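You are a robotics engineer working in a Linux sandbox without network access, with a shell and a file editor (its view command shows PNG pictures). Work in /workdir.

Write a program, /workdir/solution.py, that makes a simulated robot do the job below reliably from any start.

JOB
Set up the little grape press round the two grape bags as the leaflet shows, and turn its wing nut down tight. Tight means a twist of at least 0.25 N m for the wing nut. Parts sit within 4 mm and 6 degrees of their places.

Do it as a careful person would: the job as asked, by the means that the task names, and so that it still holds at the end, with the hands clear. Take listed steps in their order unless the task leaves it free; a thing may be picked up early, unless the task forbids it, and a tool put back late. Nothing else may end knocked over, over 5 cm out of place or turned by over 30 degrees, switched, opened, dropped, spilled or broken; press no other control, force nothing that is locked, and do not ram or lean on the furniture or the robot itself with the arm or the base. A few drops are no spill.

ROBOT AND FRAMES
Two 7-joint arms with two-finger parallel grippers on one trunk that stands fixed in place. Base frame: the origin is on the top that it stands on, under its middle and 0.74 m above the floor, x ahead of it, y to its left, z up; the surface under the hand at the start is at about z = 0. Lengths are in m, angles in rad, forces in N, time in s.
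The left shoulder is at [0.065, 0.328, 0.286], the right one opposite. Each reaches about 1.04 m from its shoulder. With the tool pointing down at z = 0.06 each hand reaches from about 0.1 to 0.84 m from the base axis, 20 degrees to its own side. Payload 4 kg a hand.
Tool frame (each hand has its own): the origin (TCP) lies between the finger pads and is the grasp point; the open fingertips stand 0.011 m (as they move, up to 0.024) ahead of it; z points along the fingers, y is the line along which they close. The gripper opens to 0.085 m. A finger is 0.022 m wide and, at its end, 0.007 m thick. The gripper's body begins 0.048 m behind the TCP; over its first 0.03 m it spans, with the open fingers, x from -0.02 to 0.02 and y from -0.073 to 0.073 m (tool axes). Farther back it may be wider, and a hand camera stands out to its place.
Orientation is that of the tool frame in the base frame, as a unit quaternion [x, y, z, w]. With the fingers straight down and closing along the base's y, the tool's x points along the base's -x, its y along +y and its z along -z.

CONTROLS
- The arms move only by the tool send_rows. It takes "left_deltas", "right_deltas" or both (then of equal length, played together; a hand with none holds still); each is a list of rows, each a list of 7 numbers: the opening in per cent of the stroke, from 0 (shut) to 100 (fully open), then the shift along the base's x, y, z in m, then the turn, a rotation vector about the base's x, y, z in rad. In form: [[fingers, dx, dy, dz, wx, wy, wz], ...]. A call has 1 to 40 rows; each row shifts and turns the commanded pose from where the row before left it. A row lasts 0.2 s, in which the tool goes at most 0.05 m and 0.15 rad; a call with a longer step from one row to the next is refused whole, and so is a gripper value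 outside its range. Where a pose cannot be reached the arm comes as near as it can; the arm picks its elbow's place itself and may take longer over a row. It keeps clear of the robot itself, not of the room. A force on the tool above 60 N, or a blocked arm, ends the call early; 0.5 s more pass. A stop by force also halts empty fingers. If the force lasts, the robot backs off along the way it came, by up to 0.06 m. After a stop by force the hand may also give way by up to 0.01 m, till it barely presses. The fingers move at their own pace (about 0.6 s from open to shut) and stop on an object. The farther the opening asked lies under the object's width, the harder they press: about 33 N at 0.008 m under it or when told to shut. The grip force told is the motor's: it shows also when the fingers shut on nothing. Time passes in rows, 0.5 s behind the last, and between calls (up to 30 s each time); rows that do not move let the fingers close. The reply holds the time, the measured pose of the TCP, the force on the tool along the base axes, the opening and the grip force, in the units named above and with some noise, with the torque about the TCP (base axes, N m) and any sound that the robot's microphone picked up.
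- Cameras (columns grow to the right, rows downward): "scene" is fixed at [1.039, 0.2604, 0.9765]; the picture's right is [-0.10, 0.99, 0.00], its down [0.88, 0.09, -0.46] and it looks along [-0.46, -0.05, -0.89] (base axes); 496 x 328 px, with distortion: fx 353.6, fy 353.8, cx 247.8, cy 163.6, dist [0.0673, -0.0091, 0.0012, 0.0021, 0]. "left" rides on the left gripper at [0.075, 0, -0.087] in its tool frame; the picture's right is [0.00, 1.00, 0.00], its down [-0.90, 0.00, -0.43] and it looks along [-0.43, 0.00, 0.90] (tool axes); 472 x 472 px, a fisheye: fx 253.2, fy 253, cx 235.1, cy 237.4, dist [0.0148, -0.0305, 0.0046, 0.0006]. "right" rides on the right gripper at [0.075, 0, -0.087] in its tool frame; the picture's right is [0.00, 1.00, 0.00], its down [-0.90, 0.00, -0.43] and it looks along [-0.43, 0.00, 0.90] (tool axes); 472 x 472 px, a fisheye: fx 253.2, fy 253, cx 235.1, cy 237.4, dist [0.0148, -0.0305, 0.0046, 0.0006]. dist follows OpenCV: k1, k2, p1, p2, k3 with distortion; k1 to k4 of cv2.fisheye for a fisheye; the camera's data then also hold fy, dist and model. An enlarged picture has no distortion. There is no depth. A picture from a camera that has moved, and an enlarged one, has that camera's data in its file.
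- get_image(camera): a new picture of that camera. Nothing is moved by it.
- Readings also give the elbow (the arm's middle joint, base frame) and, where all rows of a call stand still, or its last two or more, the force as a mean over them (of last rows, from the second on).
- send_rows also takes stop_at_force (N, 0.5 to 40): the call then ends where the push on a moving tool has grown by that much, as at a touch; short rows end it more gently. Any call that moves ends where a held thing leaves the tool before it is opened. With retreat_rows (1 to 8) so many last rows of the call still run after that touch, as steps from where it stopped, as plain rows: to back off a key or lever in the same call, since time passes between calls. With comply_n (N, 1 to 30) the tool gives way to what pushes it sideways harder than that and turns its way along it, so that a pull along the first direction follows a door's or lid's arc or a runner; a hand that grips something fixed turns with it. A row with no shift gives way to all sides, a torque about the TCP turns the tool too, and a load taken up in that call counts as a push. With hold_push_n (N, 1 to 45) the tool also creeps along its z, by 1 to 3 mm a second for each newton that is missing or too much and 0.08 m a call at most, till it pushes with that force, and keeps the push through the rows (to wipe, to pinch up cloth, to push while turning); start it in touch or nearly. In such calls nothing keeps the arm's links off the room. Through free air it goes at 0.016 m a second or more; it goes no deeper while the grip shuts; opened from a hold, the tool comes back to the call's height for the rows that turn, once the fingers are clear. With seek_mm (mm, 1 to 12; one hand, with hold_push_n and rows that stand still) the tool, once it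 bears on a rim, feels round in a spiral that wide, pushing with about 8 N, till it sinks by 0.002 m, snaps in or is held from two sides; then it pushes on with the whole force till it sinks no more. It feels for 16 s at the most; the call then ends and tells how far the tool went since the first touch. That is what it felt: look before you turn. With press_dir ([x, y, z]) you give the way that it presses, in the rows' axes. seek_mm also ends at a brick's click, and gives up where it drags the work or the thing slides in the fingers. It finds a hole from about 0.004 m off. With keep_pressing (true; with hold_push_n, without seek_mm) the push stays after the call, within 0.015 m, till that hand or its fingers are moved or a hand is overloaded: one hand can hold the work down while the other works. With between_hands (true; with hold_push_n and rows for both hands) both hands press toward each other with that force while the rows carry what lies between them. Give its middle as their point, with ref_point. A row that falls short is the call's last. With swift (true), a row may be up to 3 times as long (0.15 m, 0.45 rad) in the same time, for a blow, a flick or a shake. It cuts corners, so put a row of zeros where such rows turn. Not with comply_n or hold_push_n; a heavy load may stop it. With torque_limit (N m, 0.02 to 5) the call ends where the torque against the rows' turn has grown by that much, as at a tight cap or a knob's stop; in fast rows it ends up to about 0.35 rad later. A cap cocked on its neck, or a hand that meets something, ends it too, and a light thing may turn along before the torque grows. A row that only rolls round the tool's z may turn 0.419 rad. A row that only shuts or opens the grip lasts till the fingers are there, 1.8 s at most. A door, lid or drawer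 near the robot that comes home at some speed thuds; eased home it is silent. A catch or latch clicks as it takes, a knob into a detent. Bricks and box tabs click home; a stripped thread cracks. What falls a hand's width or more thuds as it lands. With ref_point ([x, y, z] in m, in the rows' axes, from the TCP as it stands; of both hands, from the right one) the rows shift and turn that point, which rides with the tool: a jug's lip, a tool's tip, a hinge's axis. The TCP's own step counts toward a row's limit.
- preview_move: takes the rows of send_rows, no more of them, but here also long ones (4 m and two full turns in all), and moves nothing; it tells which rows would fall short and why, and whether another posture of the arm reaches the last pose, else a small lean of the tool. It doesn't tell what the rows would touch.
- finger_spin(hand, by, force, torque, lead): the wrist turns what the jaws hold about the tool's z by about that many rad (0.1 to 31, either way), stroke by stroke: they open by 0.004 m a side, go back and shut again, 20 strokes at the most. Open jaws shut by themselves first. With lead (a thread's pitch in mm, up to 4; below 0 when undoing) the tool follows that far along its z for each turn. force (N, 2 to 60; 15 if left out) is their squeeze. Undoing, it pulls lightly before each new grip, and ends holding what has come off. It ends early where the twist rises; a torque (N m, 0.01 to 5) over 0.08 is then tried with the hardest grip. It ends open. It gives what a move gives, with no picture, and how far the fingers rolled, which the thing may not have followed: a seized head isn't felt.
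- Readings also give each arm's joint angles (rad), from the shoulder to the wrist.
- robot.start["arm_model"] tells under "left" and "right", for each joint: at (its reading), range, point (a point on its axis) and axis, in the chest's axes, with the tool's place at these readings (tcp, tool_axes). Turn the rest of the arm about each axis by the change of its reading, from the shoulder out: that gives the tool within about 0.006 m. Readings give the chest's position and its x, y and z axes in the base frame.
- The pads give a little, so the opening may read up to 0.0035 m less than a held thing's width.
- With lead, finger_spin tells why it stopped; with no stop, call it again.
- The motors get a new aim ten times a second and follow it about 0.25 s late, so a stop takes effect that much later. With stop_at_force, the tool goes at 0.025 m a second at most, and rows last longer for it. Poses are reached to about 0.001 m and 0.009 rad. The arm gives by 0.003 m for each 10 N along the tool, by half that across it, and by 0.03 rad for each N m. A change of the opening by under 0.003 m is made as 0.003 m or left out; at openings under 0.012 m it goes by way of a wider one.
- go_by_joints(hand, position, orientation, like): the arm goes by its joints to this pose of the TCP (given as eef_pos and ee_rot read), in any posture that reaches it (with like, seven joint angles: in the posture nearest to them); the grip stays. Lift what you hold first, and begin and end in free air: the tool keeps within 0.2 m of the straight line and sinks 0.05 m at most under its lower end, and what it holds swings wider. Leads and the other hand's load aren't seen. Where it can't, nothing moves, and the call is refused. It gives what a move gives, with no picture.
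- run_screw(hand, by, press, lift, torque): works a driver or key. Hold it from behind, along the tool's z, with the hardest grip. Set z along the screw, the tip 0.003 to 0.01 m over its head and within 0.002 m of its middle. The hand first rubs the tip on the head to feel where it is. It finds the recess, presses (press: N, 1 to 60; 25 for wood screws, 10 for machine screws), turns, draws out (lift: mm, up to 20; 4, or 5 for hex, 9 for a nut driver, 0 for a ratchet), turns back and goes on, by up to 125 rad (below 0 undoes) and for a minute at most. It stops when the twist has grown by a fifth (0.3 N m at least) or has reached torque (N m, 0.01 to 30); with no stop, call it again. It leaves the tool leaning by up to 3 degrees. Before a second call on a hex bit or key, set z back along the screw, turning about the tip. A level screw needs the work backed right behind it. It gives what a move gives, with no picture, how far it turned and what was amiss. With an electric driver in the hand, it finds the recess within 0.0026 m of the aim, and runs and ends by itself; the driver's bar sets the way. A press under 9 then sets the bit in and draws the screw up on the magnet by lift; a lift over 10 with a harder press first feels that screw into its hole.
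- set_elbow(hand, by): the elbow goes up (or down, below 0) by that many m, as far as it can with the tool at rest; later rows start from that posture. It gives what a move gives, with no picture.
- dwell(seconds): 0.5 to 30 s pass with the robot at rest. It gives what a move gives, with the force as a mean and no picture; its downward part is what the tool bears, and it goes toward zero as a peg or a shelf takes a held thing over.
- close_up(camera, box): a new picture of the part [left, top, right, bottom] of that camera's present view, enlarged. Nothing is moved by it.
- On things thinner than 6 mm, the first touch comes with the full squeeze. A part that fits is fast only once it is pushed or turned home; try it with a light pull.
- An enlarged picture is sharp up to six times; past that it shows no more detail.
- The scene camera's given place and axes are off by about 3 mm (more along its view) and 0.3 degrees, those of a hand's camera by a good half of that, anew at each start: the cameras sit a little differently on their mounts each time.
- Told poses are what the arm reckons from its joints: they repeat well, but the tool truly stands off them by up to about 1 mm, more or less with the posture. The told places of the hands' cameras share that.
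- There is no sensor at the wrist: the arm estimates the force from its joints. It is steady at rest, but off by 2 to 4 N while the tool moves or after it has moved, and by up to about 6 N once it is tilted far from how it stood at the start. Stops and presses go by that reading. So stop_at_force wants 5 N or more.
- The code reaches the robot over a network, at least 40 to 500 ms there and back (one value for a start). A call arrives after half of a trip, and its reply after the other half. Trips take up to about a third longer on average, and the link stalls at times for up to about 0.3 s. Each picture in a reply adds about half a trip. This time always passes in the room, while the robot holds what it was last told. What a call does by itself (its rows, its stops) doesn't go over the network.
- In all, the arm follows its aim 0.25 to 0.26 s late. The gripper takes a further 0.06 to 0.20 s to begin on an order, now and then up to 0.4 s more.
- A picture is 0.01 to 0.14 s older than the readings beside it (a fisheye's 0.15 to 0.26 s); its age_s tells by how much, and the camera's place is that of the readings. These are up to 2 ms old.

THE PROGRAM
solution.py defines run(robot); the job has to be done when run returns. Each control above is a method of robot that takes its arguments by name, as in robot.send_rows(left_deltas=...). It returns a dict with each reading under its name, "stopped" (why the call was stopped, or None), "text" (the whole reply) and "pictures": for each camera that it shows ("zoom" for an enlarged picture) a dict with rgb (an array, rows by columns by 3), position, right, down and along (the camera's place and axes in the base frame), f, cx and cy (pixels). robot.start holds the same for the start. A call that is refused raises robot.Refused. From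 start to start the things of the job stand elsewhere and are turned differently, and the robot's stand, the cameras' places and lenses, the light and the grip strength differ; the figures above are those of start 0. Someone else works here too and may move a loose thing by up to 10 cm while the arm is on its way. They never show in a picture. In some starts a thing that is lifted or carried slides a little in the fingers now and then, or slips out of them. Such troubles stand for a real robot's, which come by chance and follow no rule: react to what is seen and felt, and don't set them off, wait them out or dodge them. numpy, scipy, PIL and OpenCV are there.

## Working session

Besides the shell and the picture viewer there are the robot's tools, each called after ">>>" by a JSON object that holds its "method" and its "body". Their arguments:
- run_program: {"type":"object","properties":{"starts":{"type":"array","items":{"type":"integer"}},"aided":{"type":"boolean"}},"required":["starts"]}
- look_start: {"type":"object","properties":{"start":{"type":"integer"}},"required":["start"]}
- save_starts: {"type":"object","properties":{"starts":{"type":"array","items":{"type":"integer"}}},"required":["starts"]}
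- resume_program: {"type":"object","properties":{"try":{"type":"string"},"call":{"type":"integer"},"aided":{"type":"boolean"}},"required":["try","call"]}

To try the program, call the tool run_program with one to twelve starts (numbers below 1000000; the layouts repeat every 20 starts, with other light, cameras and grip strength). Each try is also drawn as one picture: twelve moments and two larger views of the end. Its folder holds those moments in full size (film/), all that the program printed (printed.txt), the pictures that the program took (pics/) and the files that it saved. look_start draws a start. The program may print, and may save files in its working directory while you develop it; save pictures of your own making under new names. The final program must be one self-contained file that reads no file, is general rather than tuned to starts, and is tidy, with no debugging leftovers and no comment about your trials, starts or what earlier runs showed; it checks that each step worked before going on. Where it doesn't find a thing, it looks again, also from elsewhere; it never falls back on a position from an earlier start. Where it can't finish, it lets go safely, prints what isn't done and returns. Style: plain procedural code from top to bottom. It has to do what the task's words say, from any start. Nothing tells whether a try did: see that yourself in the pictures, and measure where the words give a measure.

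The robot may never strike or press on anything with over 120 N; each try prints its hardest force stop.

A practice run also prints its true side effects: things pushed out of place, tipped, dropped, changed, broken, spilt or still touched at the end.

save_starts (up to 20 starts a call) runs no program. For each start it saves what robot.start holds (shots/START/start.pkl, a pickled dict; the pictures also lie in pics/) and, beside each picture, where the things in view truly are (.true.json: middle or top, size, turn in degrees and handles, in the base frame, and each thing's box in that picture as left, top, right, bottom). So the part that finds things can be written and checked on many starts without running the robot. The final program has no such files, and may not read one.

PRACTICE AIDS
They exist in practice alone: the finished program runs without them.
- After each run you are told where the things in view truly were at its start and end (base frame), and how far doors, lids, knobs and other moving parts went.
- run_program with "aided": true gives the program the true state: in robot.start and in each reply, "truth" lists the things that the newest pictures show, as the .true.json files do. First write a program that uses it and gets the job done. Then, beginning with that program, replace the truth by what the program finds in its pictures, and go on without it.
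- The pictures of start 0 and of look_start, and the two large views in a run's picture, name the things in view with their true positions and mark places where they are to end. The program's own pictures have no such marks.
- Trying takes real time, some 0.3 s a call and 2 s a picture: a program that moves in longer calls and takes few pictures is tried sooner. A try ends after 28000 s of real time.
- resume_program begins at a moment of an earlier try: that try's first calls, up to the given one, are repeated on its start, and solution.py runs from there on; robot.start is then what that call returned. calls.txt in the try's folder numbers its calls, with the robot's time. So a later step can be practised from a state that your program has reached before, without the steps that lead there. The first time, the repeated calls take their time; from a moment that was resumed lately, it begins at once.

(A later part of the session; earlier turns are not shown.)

```bash
cd /workdir && cat src/i_work.py src/j_job.py
```

```text
# ---------------------------------------------------------------- picking and placing

# how high a part hovers over its place before it is lowered
HOVER = {"bag": 0.03, "half": 0.03, "staple": 0.04, "board": 0.062, "block": 0.034, "plate": 0.062, "nut": 0.024}
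# from how high a part may be let go where the basket leaves the fingers no room
DROPS = {"board": (0, 0.005, 0.01, 0.015)}
PITCH, TIGHT_TWIST = 0.002, 0.5


def has_moved(world, hand, thing):
    before = thing["pose"]
    if not locate(world, hand, thing):
        look_for(world, hand, thing)
        return True
    shift, angle = gap(before, thing["pose"])
    return shift > 0.005 or angle > 0.09


def close_on(world, plan):
    """Goes down to the thing of a plan and shuts the fingers. Returns whether they hold it."""
    hand, thing = plan["hand"], plan["thing"]
    world["opening"][hand], world["goals"] = plan["opening"], [(hand, thing["pose"] @ plan["take"])]
    travel(world, hand, above(hand, thing["pose"] @ plan["take"], 0.09))
    if has_moved(world, hand, thing):
        return False
    expect(glide(world, hand, above(hand, thing["pose"] @ plan["take"], 0.035)))
    if has_moved(world, hand, thing):
        return False
    grasp = thing["pose"] @ plan["take"]
    expect(glide(world, hand, above(hand, grasp, 0.03)))
    feel(world, hand, [grasp], 9)
    if gap(tool(world, hand), grasp)[0] < 0.003:
        set_jaws(world, hand, 0)
        note("grip", jaw_width(world, hand), world["reading"][hand + "_grasp_force"], gap(tool(world, hand), grasp))
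        if -0.005 < jaw_width(world, hand) - plan["width"] < 0.004 + 0.02 * gap(plan["take"], plan["grip"])[1]:
            return True
        set_jaws(world, hand, plan["opening"])
    note("missed", gap(tool(world, hand), grasp))
    expect(glide(world, hand, above(hand, grasp, 0.09)))
    if not has_moved(world, hand, thing):
        world["failures"][hand].append(grasp)
    return False


def pick(world, make_plan):
    """Takes up the thing of a plan, which is made anew whenever the thing has moved. Returns the plan."""
    for _ in range(5):
        plan = make_plan()
        hand, thing = plan["hand"], plan["thing"]
        note("plan", thing["kind"], hand, round(plan["cost"], 1), thing["pose"][:3, 3], plan["opening"], stances_of(hand, thing["pose"] @ plan["take"])[0], "stop" in plan)
        if close_on(world, plan):
            break
    else:
        lose(thing, "cannot be taken up")
    world["load"] = thing
    held = inv(plan["grip"]) @ plan["take"] @ inv(tool(world, hand)) @ thing["pose"]
    source = [] if thing.get("astray") else [thing["pose"]]
    thing.update(held=held, width=plan["width"], depth_error=None, in_the_way=False, source=source)
    lifted = above(hand, tool(world, hand), 0.04 if thing["kind"] == "staple" else 0.025)
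    expect(glide(world, hand, lifted, stride=0.008))
    thing["pose"] = tool(world, hand) @ thing["held"]
    seen = sight_load(world, hand, [look(world, hand, outline_of(thing))])
    expect(not seen and "the %s is not seen in the fingers" % thing["kind"])
    return plan


def release(world, hand, back=0.0):
    """Opens the fingers a little, and draws them back along their length by so much and then straight up."""
    load = world["load"]
    load["pose"] = tool(world, hand) @ load["held"]
    set_jaws(world, hand, max(jaw_width(world, hand), load["width"]) + RELEASE)
    world["load"] = None
    clear = tool(world, hand) @ pose(-back * UP)
    feel(world, hand, [clear, above(hand, clear, 0.02)], 10)
    expect(glide(world, hand, above(hand, tool(world, hand), 0.06)))


def the_basket(world):
    return [thing for thing in the_press(world) if thing["kind"] == "half"]


def eyes_near(world, T):
    """The two eyes of the basket that are nearest to a pose."""
    eyes = np.concatenate([apply(half["pose"], EYE * [(1, 1, 1), (-1, 1, 1)]) for half in the_basket(world)])
    return eyes[np.argsort(np.linalg.norm(eyes - T[:3, 3], axis=1))[:2]]


def target_of(world, kind, place):
    """The pose of a place; for a staple, midway between the basket's eyes as they stand."""
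    target = the_pan(world)["pose"] @ place
    if kind == "staple":
        target[:2, 3] = eyes_near(world, target).mean(0)[:2]
    return target


def aim(world, hand, place):
    """Sights the load and the press together. Returns the load's target."""
    load = world["load"]
    load["pose"] = tool(world, hand) @ load["held"]
    near = apply(target_of(world, load["kind"], place), SHAPES[load["kind"]]["corners"])
    views = [look(world, hand), look(world, hand, np.r_[outline_of(load), near])]
    expect(not sight_load(world, hand, views[1:]) and "the %s is not seen in the fingers" % load["kind"])
    sight_press(world, views)
    if load["kind"] == "staple":
        spans = freedom((0.001, 0.001, 0.0005), (0, 0, 0.7))
        for half in the_basket(world):
            half["pose"] = refit(world, views[1:], half, spans, search=False)[0]
        note("eyes", apply(inv(the_pan(world)["pose"]), eyes_near(world, load["pose"])) * 1000)
    return target_of(world, load["kind"], place)


def lower(world, hand, place, drop):
    """Brings the load over its place in the press and lowers it there."""
    load, kind = world["load"], world["load"]["kind"]
    target, rise = target_of(world, kind, place), HOVER[kind] * UP
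    aside = 0.02 * unit((apply(target, SHAPES[kind]["middle"]) - the_pan(world)["pose"][:3, 3]) * (1, 1, 0))
    if kind in ("plate", "nut"):
        aside = -0.06 * unit((target @ inv(load["held"]))[:3, 0] * (1, 1, 0))
    aside *= kind != "staple"
    world["goals"].append((hand, target @ inv(load["held"])))
    travel(world, hand, shifted(target, rise + aside) @ inv(load["held"]))
    for force in (8, 12, 16):
        goal = aim(world, hand, place) @ inv(load["held"])
        expect(glide(world, hand, shifted(goal, rise), stride=0.008))
        if not feel(world, hand, [shifted(goal, rise - 0.007 * UP)], 8):
            feel(world, hand, [shifted(goal, rise - 0.011 * UP), shifted(goal, drop * UP)], force)
        short = tool(world, hand)[2, 3] - goal[2, 3]
        note("lower", (tool(world, hand)[:3, 3] - goal[:3, 3]) * 1000, world["reading"]["stopped"] and world["reading"]["stopped"][:40], world["reading"][hand + "_ft_force"])
        if short < drop + (0.003 if world["reading"]["stopped"] else 0.005):
            return
        expect(not holds(world, hand) and "the %s has left the fingers" % kind)
        back_up = shifted(tool(world, hand), rise - short * UP)
        expect(glide(world, hand, back_up, shifted(goal, rise + aside), stride=0.008))
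    raise RuntimeError("the %s does not go down into its place" % kind)


def set_down(world, hand, target):
    """Stands the load on the table."""
    load = world["load"]
    world["goals"].append((hand, target @ inv(load["held"])))
    travel(world, hand, above(hand, target @ inv(load["held"]), 0.04))
    load["pose"] = tool(world, hand) @ load["held"]
    seen = sight_load(world, hand, [look(world, hand, outline_of(load))])
    goal = target @ inv(load["held"])
    feel(world, hand, [above(hand, goal, 0.02), goal], 8)
    release(world, hand, 0.035 * (load["kind"] == "half"))
    load.update(pose=target, astray=target[2, 2] < 0.99)
    if not seen:
        lose(load, "was set down unseen")


def check_place(world, hand, thing, place):
    """Looks at a part that was let go, and finds how it truly lies."""
    views = [look(world, hand)]
    thing["pose"] = the_pan(world)["pose"] @ place
    sight_press(world, views)
    spans = freedom((0.005, 0.005, 0.002), (1.5, 1.5, 6))
    thing["pose"], share, _ = refit(world, views, thing, spans, [the_pan(world)["pose"] @ place])
    note("check", thing["kind"], round(share, 2), 0, (middle_of(thing) - middle_of(dict(thing, pose=the_pan(world)["pose"] @ place))) * 1000, np.degrees(rotvec((inv(the_pan(world)["pose"] @ place) @ thing["pose"])[:3, :3])))
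    if share < 0.45:
        lose(thing, "is not seen in its place")


def roll_of(hand, T):
    return stances_of(hand, T)[0, 5]


def regrip_nut(world, hand, nut):
    """Turns the open hand back above the nut's wings, and takes the nut by its hub."""
    nut["pose"] = flat(*nut["pose"][:3, 3], yaw_of(nut["pose"]))
    views = [look(world, hand, outline_of(nut))]
    starts = [nut["pose"] @ flat(0, 0, 0, yaw) for yaw in np.arange(0, np.pi, np.pi / 5)]
    nut["pose"], share, _ = refit(world, views, nut, freedom((0.002, 0.002, 0.003), (0, 0, 22)), starts)
    note("nut", round(share, 2), nut["pose"][:3, 3] * 1000, np.degrees(yaw_of(nut["pose"])), [(t["centre"], t["yaw"]) for t in DEV.get("truth", []) if t["name"] == "wing nut"])
    if share < 0.45:
        lose(nut, "is not seen on the spindle")
    grasps = [nut["pose"] @ flat(0, 0, 0.006 + linkage(nut["width"])[1], yaw) @ pose(R=DOWN) for yaw in (0, np.pi)]
    grasp = min(grasps, key=lambda T: abs(roll_of(hand, T) - 0.9))
    world["opening"][hand] = nut["width"] + 0.016
    travel(world, hand, shifted(grasp, 0.045 * UP))
    feel(world, hand, [shifted(grasp, 0.035 * UP), grasp], 9)
    set_jaws(world, hand, 0)
    world["load"], nut["held"] = nut, inv(tool(world, hand)) @ nut["pose"]
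    expect(not holds(world, hand) and "the fingers missed the wing nut")


def is_tight(world, hand):
    """Measures the twist that the wing nut puts up against a small further turn."""
    before = world["robot"].dwell(seconds=1.5)[hand + "_wrist_torque"][2]
    play(world, hand, np.tile([0, 0, 0, 0, 0, -0.008], (5, 1)))
    world["reading"] = world["robot"].dwell(seconds=1.5)
    note("twist", before, world["reading"][hand + "_wrist_torque"][2])
    return world["reading"][hand + "_wrist_torque"][2] - before > TIGHT_TWIST


def screw_down(world, hand, nut):
    """Turns the wing nut down in half turns, and slowly at the last, till it is tight."""
    slowly = False
    for _ in range(70):
        if roll_of(hand, tool(world, hand)) < -1.35 or not holds(world, hand):
            release(world, hand)
            regrip_nut(world, hand, nut)
        T = tool(world, hand)
        if slowly:
            stride, sink, options = 0.025, 0.025 * PITCH / (2 * np.pi), {"torque_limit": 0.5}
        else:
            stride, sink, options = 0.12, 0, {"torque_limit": 0.35, "hold_push_n": 6}
        rows = np.tile([0, 0, -sink, 0, 0, -stride], (min(40, int((roll_of(hand, T) + 1.6) / stride) + 1), 1))
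        stop = play(world, hand, rows, ref_point=(T[:3, :3] @ nut["held"][:3, 3] * (1, 1, 0)).tolist(), **options)
        nut["pose"] = tool(world, hand) @ nut["held"]
        note("turn", slowly, round(roll_of(hand, tool(world, hand)) - roll_of(hand, T), 3), nut["pose"][:3, 3] * 1000, world["reading"][hand + "_ft_force"], world["reading"][hand + "_wrist_torque"], stop and stop[:70])
        if stop and "torque" in stop and nut["pose"][2, 3] < NUT_SEAT + 0.0035:
            slowly = True
            if is_tight(world, hand):
                return
    raise RuntimeError("the wing nut does not get tight")


# ---------------------------------------------------------------- the job

MOST_MOVES, MOST_MISHAPS = 90, 8


def near_press(world, thing, margin):
    return np.linalg.norm((middle_of(thing) - the_pan(world)["pose"][:3, 3])[:2]) < 0.11 + margin


def strays(world):
    """The parts that lie in the pan but are not in place, the uppermost first."""
    inside = [thing for thing in world["things"] if thing.get("astray") and near_press(world, thing, 0)]
    return sorted(inside, key=lambda thing: -middle_of(thing)[2])


def sits(world, thing, place, slack):
    """Whether a part sits within the slack (m) of a place, and is turned off it by as little."""
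    kind, target = thing["kind"], the_pan(world)["pose"] @ place
    off = middle_of(thing) - apply(target, SHAPES[kind]["middle"])
    tilt = np.arccos(min(1, thing["pose"][2, 2]))
    turned = 0 if kind == "plate" else min(gap(T, thing["pose"])[1] for T in alike(kind, target))
    return max(np.hypot(*off[:2]), abs(off[2])) < slack and max(tilt, turned) < 28 * slack


def tighten(world, hand, step, nut):
    """Runs the wing nut, which is on the spindle, down and tight."""
    if not world["load"]:
        hover_over(world, hand, nut["pose"][:3, 3], 0)
        regrip_nut(world, hand, nut)
    screw_down(world, hand, nut)
    note("tight")
    release(world, hand)
    nut.update(step=step, seat=0, astray=False)


def plan_step(world, kind, options):
    """The next move towards one of the options (place, drop) for a kind; what lies astray in the press comes first."""
    loose = strays(world) or [t for t in world["things"] if t["kind"] == kind and "step" not in t]
    expect(not loose and "no %s is found" % kind)
    first = loose[0]
    if len(strays(world)) > 1 or first["kind"] != kind:
        plan = plan_removal(world, loose)
    else:
        targets = [(shifted(the_pan(world)["pose"] @ place, drop * UP), 200 * drop) for place, drop in options]
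        plan = plan_part(world, loose, targets)
    if not plan:
        first["boxed_in"] = first.get("boxed_in", 0) + 1
        lose(first, "cannot be gripped where it lies")
    plan["thing"]["boxed_in"] = 0
    return plan


def advance(world, step):
    """Makes one move of a step: books a part that sits well, clears the press, or brings a part in or nearer."""
    kind, slack = STEPS[step][0], 0.0032 + 0.0004 * world["redone"][step]
    for thing in (t for t in strays(world) if t["kind"] == kind):
        if thing.get("threaded"):
            return tighten(world, thing["threaded"], step, thing)
        for seat, place in free_places(world, step):
            if kind != "nut" and not thing.get("in_the_way") and sits(world, thing, place, slack):
                return thing.update(step=step, seat=seat, astray=False)
    world["redone"][step] += bool(strays(world))
    options = [(T, drop) for _, place in free_places(world, step)
               for T in alike(kind, place) for drop in DROPS.get(kind, (0,))]
    plan = pick(world, lambda: plan_step(world, kind, options))
    hand, thing = plan["hand"], plan["thing"]
    if "stop" in plan:
        return set_down(world, hand, plan["stop"])
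    place, drop = options[plan["choice"]]
    lower(world, hand, place, drop)
    thing["astray"] = True
    if kind == "nut":
        thing["threaded"] = hand
        return tighten(world, hand, step, thing)
    release(world, hand)
    check_place(world, hand, thing, place)


def put_away(world):
    """Frees the hand: what it still holds goes back to where it came from, or else to a free spot on the table."""
    hand, load = world["busy"], world["load"]
    world["reading"] = world["robot"].dwell(seconds=0.8)
    for who, goal in world["goals"] if not load or holds(world, hand) else ():
        world["failures"][who].append(goal)
    world["goals"] = []
    if load and load.get("threaded"):
        release(world, hand)
    elif load and holds(world, hand):
        targets = load["source"] + [T for spot in free_spots(world, load) for T in rests_at(load["kind"], spot)]
        expect(not targets and "there is no room on the table for the %s" % load["kind"])
        costs = effort(world, hand, np.array(targets) @ inv(load["held"]), 1.3)
        costs[:len(load["source"])] -= 4
        load["source"] = []
        set_down(world, hand, targets[costs.argmin()])
    elif load:
        load.update(pose=tool(world, hand) @ load["held"], lost=True)
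        world["fallen"].add(load["kind"])
        world["load"] = None


def review_press(world, views):
    """Takes a part that has been knocked out of its place off the books, and with it the parts of later steps."""
    knocked = len(STEPS)
    for thing in sorted((t for t in the_press(world) if "step" in t), key=lambda t: t["step"]):
        before = refit(world, views, thing, freedom((0.001, 0.001, 0.001), (0.5, 0.5, 1)), search=False)[1]
        T, share, count = refit(world, views, thing, freedom((0.008, 0.008, 0.002), (2, 2, 10)))
        note("review", thing["kind"], round(before, 2), round(share, 2), count, 1000 * distance(thing, dict(thing, pose=T)))
        if count > 90 and (share < 0.45 or share > before + 0.05):
            thing.update(pose=T, lost=share < 0.6)
        place = STEPS[thing["step"]][1][thing["seat"]]
        if thing["step"] > knocked or thing.get("lost") or not sits(world, thing, place, 0.0048):
            knocked = min(knocked, thing.pop("step"))
            thing["astray"] = True


def search_for_lost(world):
    """Searches for each thing that is lost, and forgets one that is not found near where it was."""
    for thing in iter(lambda: next((t for t in world["things"] if t.get("lost")), None), None):
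        known = sum(t["kind"] == thing["kind"] and not t.get("lost") for t in world["things"])
        views = search_for(world, thing) if known < COUNTS[thing["kind"]] else None
        if not views and thing["kind"] == "pan":
            thing["lost"] = False
        elif not views:
            world["things"] = [t for t in world["things"] if t is not thing]
        elif near_press(world, thing, SHAPES[thing["kind"]]["radius"]):
            review_press(world, views)


def open_up(world):
    """Marks the parts of the latest step to be taken off again, so that the fingers get at a stray."""
    placed = [thing for thing in the_press(world) if "step" in thing]
    latest = max((thing["step"] for thing in placed), default=None)
    for thing in placed:
        if thing["step"] == latest:
            del thing["step"]
            thing.update(astray=True, in_the_way=True)


def regroup(world):
    """After a mishap: frees the hand and finds what is lost; after several, takes stock of the table anew."""
    put_away(world)
    if (np.abs(joints(world, world["busy"])[[2, 4]]) > (0.6, 1.9)).any():
        park(world, world["busy"])
    search_for_lost(world)
    if any(thing.get("boxed_in", 0) > 1 and thing["kind"] in ("bag", "half", "staple") for thing in strays(world)):
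        open_up(world)
    if world["mishaps"] % 3 == 0:
        world["things"] = [t for t in world["things"]
                           if t["kind"] in ("pan", "leaflet") or "step" in t or t.get("astray")]
    if missing(world):
        survey(world)
        sharpen(world)
        search_for_lost(world)
    note([(t["kind"], np.round(middle_of(t)[:2], 3).tolist(), round(np.degrees(yaw_of(t["pose"])))) for t in world["things"] if "step" not in t])


def begin(world):
    """Takes stock of the table, and finds how the hands' cameras sit."""
    world["things"] = []
    unfold(world)
    survey(world)
    for hand in ("right", "left"):
        calibrate(world, hand)
    sharpen(world)
    note([(t["kind"], np.round(middle_of(t)[:2], 3).tolist(), round(np.degrees(yaw_of(t["pose"])))) for t in world["things"]])


def let_down(world):
    """Lowers the load where it is till it bears on something, and lets it go."""
    hand = world["busy"]
    feel(world, hand, [shifted(tool(world, hand), (0.012 - tool(world, hand)[2, 3]) * UP)], 8)
    release(world, hand)


def assemble(world):
    """Works on the first of the leaflet's steps that is not done, till all are or too many moves in a row go wrong."""
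    for _ in range(MOST_MOVES):
        if not open_steps(world) or world["mishaps"] > MOST_MISHAPS:
            return
        if succeeds(world, 1, advance, open_steps(world)[0]):
            world["mishaps"], world["goals"] = 0, []
        else:
            world["mishaps"] += 1
            if not succeeds(world, 3, regroup):
                return


def run(robot):
    world = {
        "robot": robot, "reading": robot.start,
        "opening": dict.fromkeys(HANDS, STROKE),     # what each gripper is told
        "mounts": dict.fromkeys(HANDS, np.eye(4)),   # how each hand's camera sits off its told place
        "busy": None, "load": None,                  # the hand that is at work, and what it holds
        "things": [], "fallen": set(),               # what is known on the table, and the kinds that have slipped
        "bare": np.zeros(TABLE_SIZE, bool),          # where bare table was seen
        "goals": [],                                 # the tool poses of the present move
        "failures": {hand: [] for hand in HANDS},    # tool poses at which a move went wrong
        "mishaps": 0, "redone": [0] * len(STEPS),    # moves gone wrong in a row, and parts set anew in each step
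    }
    if succeeds(world, 3, begin):
        assemble(world)
    if not succeeds(world, 3, put_away) and world["load"]:
        succeeds(world, 1, let_down)
    if world["busy"] and not succeeds(world, 3, park, world["busy"]):
        print("Not done: the hands are not clear.")
    undone = ["%s (%d)" % (STEPS[step][0], len(free_places(world, step))) for step in open_steps(world)]
    print("Not done: " + ", ".join(undone) + "." if undone else "The press is set up and its wing nut is tight.")
```

```bash
cd /workdir && cat src/hh_search.py src/x_dev.py; cat build.py n.sh stats.sh showview.py
```

```text
# ---------------------------------------------------------------- searching for a part that has fallen

SEARCH_RADIUS = 0.15
# how many turns about its length leave a part as it was
LIKE_ROLLS = {"block": 4, "bag": 2}


def unexplained(view, known):
    """A mask of a view without the edges of the known things."""
    mask = np.ones(view["rgb"].shape[:2], np.uint8)
    for shape, T, _ in known:
        index = seen_edges(view, shape, T, [other for other in known if other[1] is not T])
        points, runs = apply(T, shape["points"][index]), 0.0016 * shape["runs"][index] @ T[:3, :3].T
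        if len(index):
            strokes = np.stack([project(view, points - runs), project(view, points + runs)], 1)
            cv2.polylines(mask, np.int32(np.rint(strokes)), False, 0, 4)
    return mask


def clues(view, kind, known, blur):
    """Maps of a view: where it shows a kind's colours, and edges of eight directions that no known thing explains."""
    rows, cols = np.indices(view["rgb"].shape[:2])
    rays = np.dstack([(cols - view["cx"]) / view["f"], (rows - view["cy"]) / view["f"], np.ones(rows.shape)])
    own = np.isin(colours_at(view, apply(view["pose"], rays)), [CODES[name] for name in LOOKS[kind]])
    image = cv2.GaussianBlur(view["rgb"].astype(np.float32), (0, 0), 1.0)
    brightness = image.mean(2, keepdims=True) + 25
    down, right = (2 * change @ CONTRAST / brightness for change in np.gradient(image, axis=(0, 1)))
    width = 0.6 * blur * view["f"] / view["pose"][2, 3]
    disc = cv2.getStructuringElement(cv2.MORPH_ELLIPSE, (2 * int(width) + 1,) * 2)
    bearings = np.arange(8) * np.pi / 8
    strength = np.array([np.linalg.norm(np.cos(a) * down - np.sin(a) * right, axis=2) for a in bearings])
    strength = np.maximum(strength - np.roll(strength, 4, 0) * 2, 0) * unexplained(view, known)
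    edges = [cv2.GaussianBlur(cv2.dilate(np.float32(s ** 2 / (s ** 2 + 0.07 ** 2)), disc), (0, 0), width)
             for s in strength]
    return {"view": view, "colour": cv2.GaussianBlur(np.float32(own), (0, 0), width / 1.2), "edges": np.array(edges)}


def pixels_in(view, poses, points):
    """The columns and rows at which an enlarged view shows the points of a model in each of the poses."""
    seen = riding(np.float32(inv(view["pose"]) @ poses), np.float32(points))
    return seen[..., :2] * (view["f"] / np.maximum(seen[..., 2:], 0.01)) + np.float32([view["cx"], view["cy"]])


def looked_up(maps, pixels, *layer):
    cols, rows = np.moveaxis(np.clip(np.rint(pixels), 0, np.array(maps.shape[:-3:-1]) - 1).astype(int), -1, 0)
    return maps[(*layer, rows, cols)]


def colour_match(shape, poses, all_clues):
    points = np.array([0.7 * corner + 0.3 * piece["middle"] for piece in shape["pieces"]
                       if piece["solid"] and piece["colour"] != "pale" for corner in piece["corners"]])
    points = points[np.linspace(0, len(points) - 1, min(20, len(points))).astype(int)]
    return np.mean([looked_up(c["colour"], pixels_in(c["view"], poses, points)).mean(1) for c in all_clues], 0)


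def edge_match(shape, poses, all_clues):
    """For each pose, how well the model's outline and creases lie on unexplained edges."""
    some = np.linspace(0, len(shape["points"]) - 1, 240).astype(int)
    points, faces, total = shape["points"][some], shape["faces"][some], 0
    for c in all_clues:
        eyes = np.einsum("pji,pj->pi", poses[:, :3, :3], c["view"]["pose"][:3, 3] - poses[:, :3, 3])
        front, back = (eyes @ faces[:, k].T > (faces[:, k] * points).sum(1) for k in (0, 1))
        shown = (front != back) | (shape["crease"][some] & front)
        pixels = pixels_in(c["view"], poses, points)
        along = pixels_in(c["view"], poses, points + 0.002 * shape["runs"][some]) - pixels
        weight = shown * np.hypot(along[..., 0], along[..., 1])
        layer = np.rint(np.arctan2(along[..., 1], along[..., 0]) * 8 / np.pi).astype(int) % 8
        total += (looked_up(c["edges"], pixels, layer) * weight).sum(1) / (weight.sum(1) + 1e-6)
    return total / len(all_clues)


def landings(shape, R, spots, ground):
    """The poses in which a model, turned so, comes down on the relief with its middle over each spot.

    Pins that stand upright may go into holes."""
    bears = np.array([piece["colour"] != "pale" or R[2, 2] < 0.97 for piece in shape["pieces"]])
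    corners = np.concatenate([piece["corners"] for piece in itertools.compress(shape["pieces"], bears)])
    edges = shape["points"][bears[shape["owner"]]]
    points = (np.r_[corners[::len(corners) // 80 + 1], edges[::len(edges) // 120 + 1]] - shape["middle"]) @ R.T
    heights = (heights_under(ground, spots[:, None] + points[:, :2], 0) - points[:, 2]).max(1)
    heights = np.maximum(heights, ((shape["middle"] - shape["corners"]) @ R[2]).max())
    poses = np.tile(pose(R=R), (len(spots), 1, 1))
    poses[:, :3, 3] = np.c_[spots, heights] - R @ shape["middle"]
    return poses


def leaders(shape, poses, scores, count):
    """The best poses that are not alike."""
    marks = riding(poses, shape["middle"] + shape["radius"] * np.r_[np.eye(3), -np.eye(3)]).reshape(len(poses), -1)
    order, chosen = np.argsort(-scores)[:4000], []
    while len(order) and len(chosen) < count:
        chosen.append(order[0])
        order = order[np.abs(marks[order] - marks[order[0]]).max(1) > 0.25 * shape["radius"]]
    return poses[chosen]


def attitudes(kind, all_of_them):
    """Turns in which a part may lie: those in which it rests on level ground, or all."""
    tips = [np.zeros(3), *TOPPLED.get(kind, ())]
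    if all_of_them:
        tilts = np.arange(0.28, np.pi / min(2, LIKE_ROLLS.get(kind, 1)), 0.28)
        tips = [tilt * np.array([np.cos(a), np.sin(a), 0])
                for tilt in tilts for a in np.arange(0, 2 * np.pi / LIKE_TURNS[kind], 0.28 / np.sin(tilt))]
    yaws = np.linspace(0, 2 * np.pi, 24 if all_of_them else 48, endpoint=False)
    return [turn(yaw * UP) @ turn(tip) for tip in tips for yaw in yaws]


def righted(kind, T):
    """Of the poses in which a part looks the same, the most upright."""
    middle, count = SHAPES[kind]["middle"], LIKE_ROLLS.get(kind, 1)
    return max((T @ twisted(np.eye(4), np.array([0, 0, 0, 2 * np.pi * k / count, 0, 0]), middle) for k in range(count)),
               key=lambda option: option[2, 2])


def search_views(views, kind, centre, others, places):
    """The pose of a part that lies in one of the places, or anyhow near the centre, and how sure it is."""
    shape, known, random = SHAPES[kind], solids(others, 0.0005), np.random.default_rng(0)
    ground, size = relief(others, centre, 0.3, 0.0015), shape["radius"]
    coarse, fine = ([clues(view, kind, known, blur) for view in views] for blur in (0.002 + 0.04 * size, 0.0017))
    step = 0.003 + 0.05 * size
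    spots = np.mgrid[-SEARCH_RADIUS:SEARCH_RADIUS:step, -SEARCH_RADIUS:SEARCH_RADIUS:step].reshape(2, -1).T
    spots, best = centre[:2] + spots[np.hypot(*spots.T) < SEARCH_RADIUS], (0.0, np.eye(4))

    def rated(poses, all_clues):
        return edge_match(shape, poses, all_clues) + 0.6 * colour_match(shape, poses, all_clues)

    for all_of_them in (False,) if kind == "pan" else (False, True):
        poses = []
        for R in attitudes(kind, all_of_them):
            options = landings(shape, R, spots, ground)
            colour = colour_match(shape, options, coarse)
            options = options[colour >= max(0.8 * colour.max(), np.sort(colour)[-300])]
            poses += list(options[np.argsort(-rated(options, coarse))[:2]])
        poses = leaders(shape, np.array(poses), rated(np.array(poses), coarse), 40)
        scales = np.outer(np.linspace(0, 1, 150) ** 0.3, np.repeat([0.6 * step, 0.11], 3))
        for spread, count in ((1, 40), (0.7, 30), (0.5, 20), (0.35, 12), (0.25, 8)):
            all_clues = coarse if spread > 0.5 else fine
            for k, T in enumerate(poses):
                twists = spread * scales * random.normal(size=scales.shape)
                options = np.array([twisted(T, twist, apply(T, shape["middle"])) for twist in twists])
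                poses[k] = options[rated(options, all_clues).argmax()]
            poses = leaders(shape, poses, rated(poses, all_clues), count)
        for T in [*poses, *places]:
            T, share, count = fit(views, shape, T, freedom((0.003, 0.003, 0.004), (5, 5, 5)), known)
            sure = min(1, count / 100) * (0.6 * share + 0.25 * rated(T[None], fine)[0])
            if "GUESS" in globals(): note("guess", round(share, 2), count, round(sure, 2), edge_match(shape, T[None], fine), colour_match(shape, T[None], fine), apply(T, shape["middle"]), round(np.degrees(np.arccos(righted(kind, T)[2, 2]))))
            best = max(best, (sure, righted(kind, T)), key=lambda result: result[0])
        if best[0] > 0.8:
            break
    return best[1], best[0]


def views_round(world, point):
    """Up to three enlarged views of what lies round a point, from different sides."""
    views = []
    hands = sorted(HANDS, key=lambda hand: abs(np.linalg.norm((point - SHOULDERS[hand])[:2]) - 0.4))
    for hand, roll in itertools.product(hands, (0, 1.9, -1.9)):
        if len(views) < 3 and succeeds(world, 1, hover_over, hand, point, roll):
            views.append(look(world, hand, point + np.c_[circle(0.16), np.full(24, 0.05)]))
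    return views


def search_for(world, thing):
    """Looks closely for a thing that is not where it should be. Returns the views if it is found."""
    kind, middle = thing["kind"], middle_of(thing)
    others = [t for t in world["things"]
              if t is not thing and not t.get("lost") and not (kind == "pan" and "step" in t)]
    places = [the_pan(world)["pose"] @ place for step in open_steps(world)[:1] if STEPS[step][0] == kind
              for _, place in free_places(world, step)]
    for _ in range(2):
        point = middle * (1, 1, 0)
        views = views_round(world, point)
        T, sure = search_views(views, kind, point, others, places) if views else (thing["pose"], 0)
        middle = apply(T, SHAPES[kind]["middle"])
        note("SEARCH", kind, round(sure, 2), middle, round(np.degrees(np.arccos(min(1, T[2, 2])))), [(t["centre"], t["yaw"], t.get("tilt")) for t in DEV.get("truth", []) if kind in t["name"]])
        if not 0.5 < sure < 0.8 or np.linalg.norm((middle - point)[:2]) < 0.08:
            break
    if sure < 0.58:
        return None
    level = flat(*middle[:2], 0, yaw_of(T)) @ shifted(UPRIGHT[kind][0], -SHAPES[kind]["middle"] * (1, 1, 0))
    landed = landings(SHAPES[kind], T[:3, :3], middle[None, :2], relief(others, point, 0.3, 0.0015))[0]
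    T = landed if gap(T, landed)[0] < 0.006 else T
    astray = kind != "pan" and (gap(T, level)[0] > 0.003 or gap(T, level)[1] > 0.1)
    if kind == "pan":
        move_press(world, level)
    thing.update(pose=T if astray else level, astray=astray, lost=False)
    return views


import pickle, time, os, json
np.set_printoptions(precision=2, suppress=True, linewidth=200)
DEV = {"calls": 0}


def _word(w):
    try:
        if isinstance(w, (np.ndarray, float, tuple)):
            return np.round(w, 3).tolist()
    except Exception:
        pass
    return str(w).replace("np.float64", "")


def note(*words):
    with open("notes.txt", "a") as f:
        print("[%d]" % DEV["calls"], *map(_word, words), file=f)


class Counting:
    def __init__(self, robot):
        self._r = robot
    def __getattr__(self, name):
        value = getattr(self._r, name)
        if name in ("start", "Refused"):
            return DEV.get("start", value) if name == "start" else value
        def call(**kw):
            DEV["calls"] += 1
            reply = value(**kw)
            if "truth" in reply:
                DEV["truth"] = reply["truth"]
            if "sound" in reply["text"] or "heard" in reply["text"]:
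                note("SOUND", [l for l in reply["text"].split("\n") if "sound" in l or "heard" in l])
            return reply
        return call


_look = look
def look(world, camera, points=None):
    view = _look(world, camera, points)
    keep = {k: v for k, v in view.items() if k not in ("blockers", "rgb")}
    cv2.imwrite("view%04d.png" % DEV["calls"], view["rgb"][..., ::-1])
    pickle.dump({"view": keep, "things": [{k: v for k, v in t.items() if k != "view"} for t in world["things"]],
                 "load": [t is world["load"] for t in world["things"]], "truth": DEV.get("truth"),
                 "tool": tool(world, camera) if camera in HANDS else None, "width": jaw_width(world, camera) if camera in HANDS else None},
                open("view%04d.pkl" % DEV["calls"], "wb"))
    return view


_run = run
def run(robot):
    try:
        _run(Counting(robot))
    except Exception:
        import traceback
        note("CRASH", traceback.format_exc())
        print("CRASH", traceback.format_exc()[-300:])
import sys,glob,os,re
args=sys.argv[1:]
main=sorted(os.path.basename(p)[:-3] for p in glob.glob('/workdir/src/[a-w]*_*.py'))
text=''.join(open(f'/workdir/src/{n}.py').read() for n in main+args)
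if not args:
    text=''.join(l for l in text.splitlines(True) if not re.match(r'\s*(note\(|if "[A-Z]+" in globals\(\))',l))
open('/workdir/solution.py','w').write(text)
#!/bin/bash
# n.sh RUN [pattern]
grep -E "${2:-CHAOS|SEARCH|TROUBLE|CRASH|plan|check|review|missed|tight}" runs/$1/notes.txt | cut -c1-${3:-170}
#!/bin/bash
python t_err.py runs/$1_start* | python -c "
import sys,re,numpy as np,collections
D=collections.defaultdict(list)
for l in sys.stdin:
    for k,a,b,c,d in re.findall(r'(\w+)\(([-\d.]+),([-\d.]+),([-\d.]+)\|([-\d]+)',l): D[k].append((np.hypot(float(a),float(b)),abs(float(c)),abs(float(d))))
for k,v in D.items(): v=np.array(v);print(k,len(v),'xy max %.1f mean %.1f z %.0f yaw %.0f'%(v[:,0].max(),v[:,0].mean(),v[:,1].max(),v[:,2].max()))
"
for r in runs/$1_start*; do echo ${r#*start} plans $(grep -c " plan " $r/notes.txt) stop $(grep " plan " $r/notes.txt | grep -c True) lower $(grep -c " lower " $r/notes.txt) missed $(grep -c missed $r/notes.txt) crash $(grep -c CRASH $r/notes.txt) $(grep SEARCH $r/notes.txt | cut -d' ' -f3,4); done
from dev import *
load('a_geom','b_shapes','c_fit'); globals().update(G)
def getview(run,n):
    d=pickle.load(open(f'runs/{run}/view{n:04d}.pkl','rb'));v=d['view'];v['rgb']=cv2.imread(f'runs/{run}/view{n:04d}.png')[...,::-1].copy()
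    v['blockers']=[(gripper(d['width']),d['tool'],.0015)] if d['tool'] is not None else []
    return v,d
if __name__=='__main__':
    run=sys.argv[1];ims=[]
    for n in sys.argv[2:]:
        raw=n.endswith('r');v,d=getview(run,int(n.rstrip('r')))
        items=[(SHAPES[t['kind']],t['pose']) for t in d['things'] if t['kind']!='leaflet']
        im=cv2.resize(v['rgb'],None,fx=1.4,fy=1.4,interpolation=cv2.INTER_CUBIC)
        for k,(m,T) in enumerate([] if raw else items):
            i=seen_edges(v,m,T,[(a,b,0) for j,(a,b) in enumerate(items) if j!=k])
            for p in (project(v,apply(T,m['points'][i])) if len(i) else []): cv2.circle(im,tuple(int(((c+.5)*1.4-.5)*16) for c in p),13,[(0,255,0),(255,255,0),(0,255,255)][k%3],-1,cv2.LINE_AA,4)
        cv2.putText(im,n,(5,20),0,.7,(255,255,255),2);ims.append(im)
    sheet(ims,min(3,len(ims)),'a.png')
```

```bash
cd /workdir && ./n.sh 030_start126 "SEARCH|TROUBLE|plan|missed|load|lower|check" 200 | head -60; ls runs/030_start126 | head -80
```

```text
[36] plan bag right 1.8 [0.42, 0.087, 0.0] 0.062 [0.828, 0.46, 0.061, 0.0, -0.209, 0.187] False
[47] load bag 1.0 0 1 [-0.259, 1.854] [-0.083, -0.166, 0.064] [-0.117, -2.398, 0.235] w 0.039
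[50] load bag 1.0 0 1 [-0.046, 0.788] [-0.177, 0.641, 0.065] [0.259, 0.938, -0.001] w 0.039
[53] lower [0.346, -0.704, 0.103] None [0.8, -1.8, -0.3]
[57] check bag 0.97 0 [0.802, -0.607, -0.661] [0.024, -0.029, 0.098]
[57] plan bag left 2.6 [0.42, 0.52, 0.0] 0.062 [0.579, 0.489, 0.061, 0.0, 0.209, 0.424] False
[68] load bag 1.0 0 1 [-0.375, 0.525] [-0.451, 0.063, -0.275] [-0.197, 0.891, -0.259] w 0.039
[71] load bag 1.0 0 1 [0.287, 0.545] [0.096, -0.315, 0.118] [0.226, 0.02, 0.334] w 0.039
[74] lower [0.156, 0.018, 0.283] None [0.0, -1.3, -0.1]
[78] check bag 0.97 0 [0.327, 0.145, 0.288] [0.082, 0.138, -0.054]
[78] plan half left 1.0 [0.227, 0.043, 0.0] 0.04 [-1.033, 0.455, 0.117, 0.0, 0.314, -0.575] False
[87] load half 0.8 0 1 [0.306, 0.889] [-0.207, -1.473, 0.324] [-1.283, -0.184, -0.242] w 0.011
[90] load half 0.81 0 1 [0.203, -0.023] [0.173, 0.452, 0.125] [0.001, 0.24, 0.012] w 0.011
[93] lower [-0.314, 0.038, 0.217] None [-0.4, 0.1, -3.4]
[97] check half 0.9 0 [0.499, 0.206, -1.76] [0.006, -0.377, -0.166]
[97] plan half left 1.0 [0.278, 0.658, 0.0] 0.04 [0.944, 0.516, 0.117, 0.0, 0.314, 0.478] False
[106] load half 0.79 0 1 [0.421, 0.244] [0.222, 1.279, 0.313] [0.822, -0.161, 0.176] w 0.011
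[110] load half 0.76 0 1 [-0.113, 0.069] [-0.129, -0.653, -0.048] [0.042, 0.124, 0.01] w 0.011
[113] lower [-0.917, -0.583, 0.53] None [0.8, -0.1, -1.4]
[117] check half 0.86 0 [0.546, -0.447, -1.452] [0.093, 0.555, 0.347]
[117] plan staple left 0.7 [0.581, 0.342, 0.004] 0.054 [0.023, 0.521, 0.094, 0.0, 0.0, -0.008] False
[119] plan staple left 0.7 [0.576, 0.342, 0.004] 0.054 [0.024, 0.516, 0.094, 0.0, 0.0, -0.024] False
[121] plan staple left 0.7 [0.581, 0.343, 0.004] 0.054 [0.025, 0.521, 0.094, 0.0, 0.0, -0.027] False
[130] load staple 0.88 0 1 [-0.198, 0.8] [-0.14, -0.421, -0.086] [-0.215, -0.707, 0.027] w 0.034
[133] load staple 1.0 0 1 [-0.266, 0.798] [-0.189, -0.037, -0.13] [0.027, 0.012, -0.033] w 0.034
[136] lower [0.519, 0.181, 0.715] None [-0.3, -1.3, -0.5]
[140] check staple 0.99 0 [0.18, -2.004, 0.392] [-0.684, -0.181, -0.433]
[140] plan staple left 0.9 [0.581, 0.259, 0.004] 0.054 [-0.128, 0.56, 0.092, 0.0, 0.105, 0.103] False
[149] load staple 1.0 0 1 [-0.198, 1.566] [-0.11, -0.278, -0.048] [-0.517, -1.465, -0.068] w 0.034
[150] TROUBLE stopped in row 13 (left hand): the held thing left the tool; the commanded pose is now the measured one  [0.452, 0.408, 0.11]
[158] SEARCH staple 0.9 [0.476, 0.374, 0.005] 91 [([0.476, 0.373, 0.005], -168.0, 90), ([0.448, 0.275, 0.128], 178.0, 0)]
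[158] TROUBLE the staple cannot be gripped where it lies  [0.45, 0.407, 0.276]
[166] SEARCH staple 0.9 [0.476, 0.374, 0.006] 89 [([0.476, 0.373, 0.005], -168.0, 90), ([0.448, 0.275, 0.128], 178.0, 0)]
[166] TROUBLE the staple cannot be gripped where it lies  [0.476, 0.374, 0.276]
[174] SEARCH staple 0.9 [0.476, 0.374, 0.006] 89 [([0.476, 0.373, 0.005], -168.0, 90), ([0.448, 0.275, 0.128], 178.0, 0)]
[192] TROUBLE the staple cannot be gripped where it lies  [0.246, -0.095, 0.396]
[202] SEARCH staple 0.9 [0.476, 0.374, 0.006] 87 [([0.476, 0.373, 0.005], -168.0, 90), ([0.448, 0.275, 0.128], 178.0, 0)]
[202] TROUBLE the staple cannot be gripped where it lies  [0.476, 0.373, 0.277]
[210] SEARCH staple 0.91 [0.476, 0.374, 0.006] 89 [([0.476, 0.373, 0.005], -168.0, 90), ([0.448, 0.275, 0.128], 178.0, 0)]
[210] TROUBLE the staple cannot be gripped where it lies  [0.476, 0.374, 0.277]
[218] SEARCH staple 0.9 [0.476, 0.374, 0.006] 89 [([0.476, 0.373, 0.005], -168.0, 90), ([0.448, 0.275, 0.128], 178.0, 0)]
[236] TROUBLE the staple cannot be gripped where it lies  [0.246, -0.095, 0.397]
[246] SEARCH staple 0.9 [0.476, 0.374, 0.006] 90 [([0.476, 0.373, 0.005], -168.0, 90), ([0.448, 0.275, 0.128], 178.0, 0)]
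[246] TROUBLE the staple cannot be gripped where it lies  [0.476, 0.375, 0.276]
[254] SEARCH staple 0.91 [0.476, 0.374, 0.006] 87 [([0.476, 0.373, 0.005], -168.0, 90), ([0.448, 0.275, 0.128], 178.0, 0)]
[254] TROUBLE the staple cannot be gripped where it lies  [0.476, 0.374, 0.277]
[262] SEARCH staple 0.91 [0.476, 0.373, 0.005] 88 [([0.476, 0.373, 0.005], -168.0, 90), ([0.448, 0.275, 0.128], 178.0, 0)]
calls.txt
film
film.png
notes.txt
pics
printed.txt
solution.py
view0006.pkl
view0006.png
view0008.pkl
view0008.png
view0010.pkl
view0010.png
view0012.pkl
view0012.png
view0014.pkl
view0014.png
view0018.pkl
view0018.png
view0020.pkl
view0020.png
view0022.pkl
view0022.png
view0024.pkl
view0024.png
view0026.pkl
view0026.png
view0028.pkl
view0028.png
view0032.pkl
view0032.png
view0034.pkl
view0034.png
view0036.pkl
view0036.png
view0040.pkl
view0040.png
view0042.pkl
view0042.png
view0047.pkl
view0047.png
view0049.pkl
view0049.png
view0050.pkl
view0050.png
view0057.pkl
view0057.png
view0061.pkl
view0061.png
view0063.pkl
view0063.png
view0068.pkl
view0068.png
view0070.pkl
view0070.png
view0071.pkl
view0071.png
view0078.pkl
view0078.png
view0080.pkl
view0080.png
view0082.pkl
view0082.png
view0087.pkl
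view0087.png
view0089.pkl
view0089.png
view0090.pkl
view0090.png
view0097.pkl
view0097.png
view0099.pkl
view0099.png
view0101.pkl
view0101.png
view0106.pkl
view0106.png
view0109.pkl
view0109.png
view0110.pkl
```

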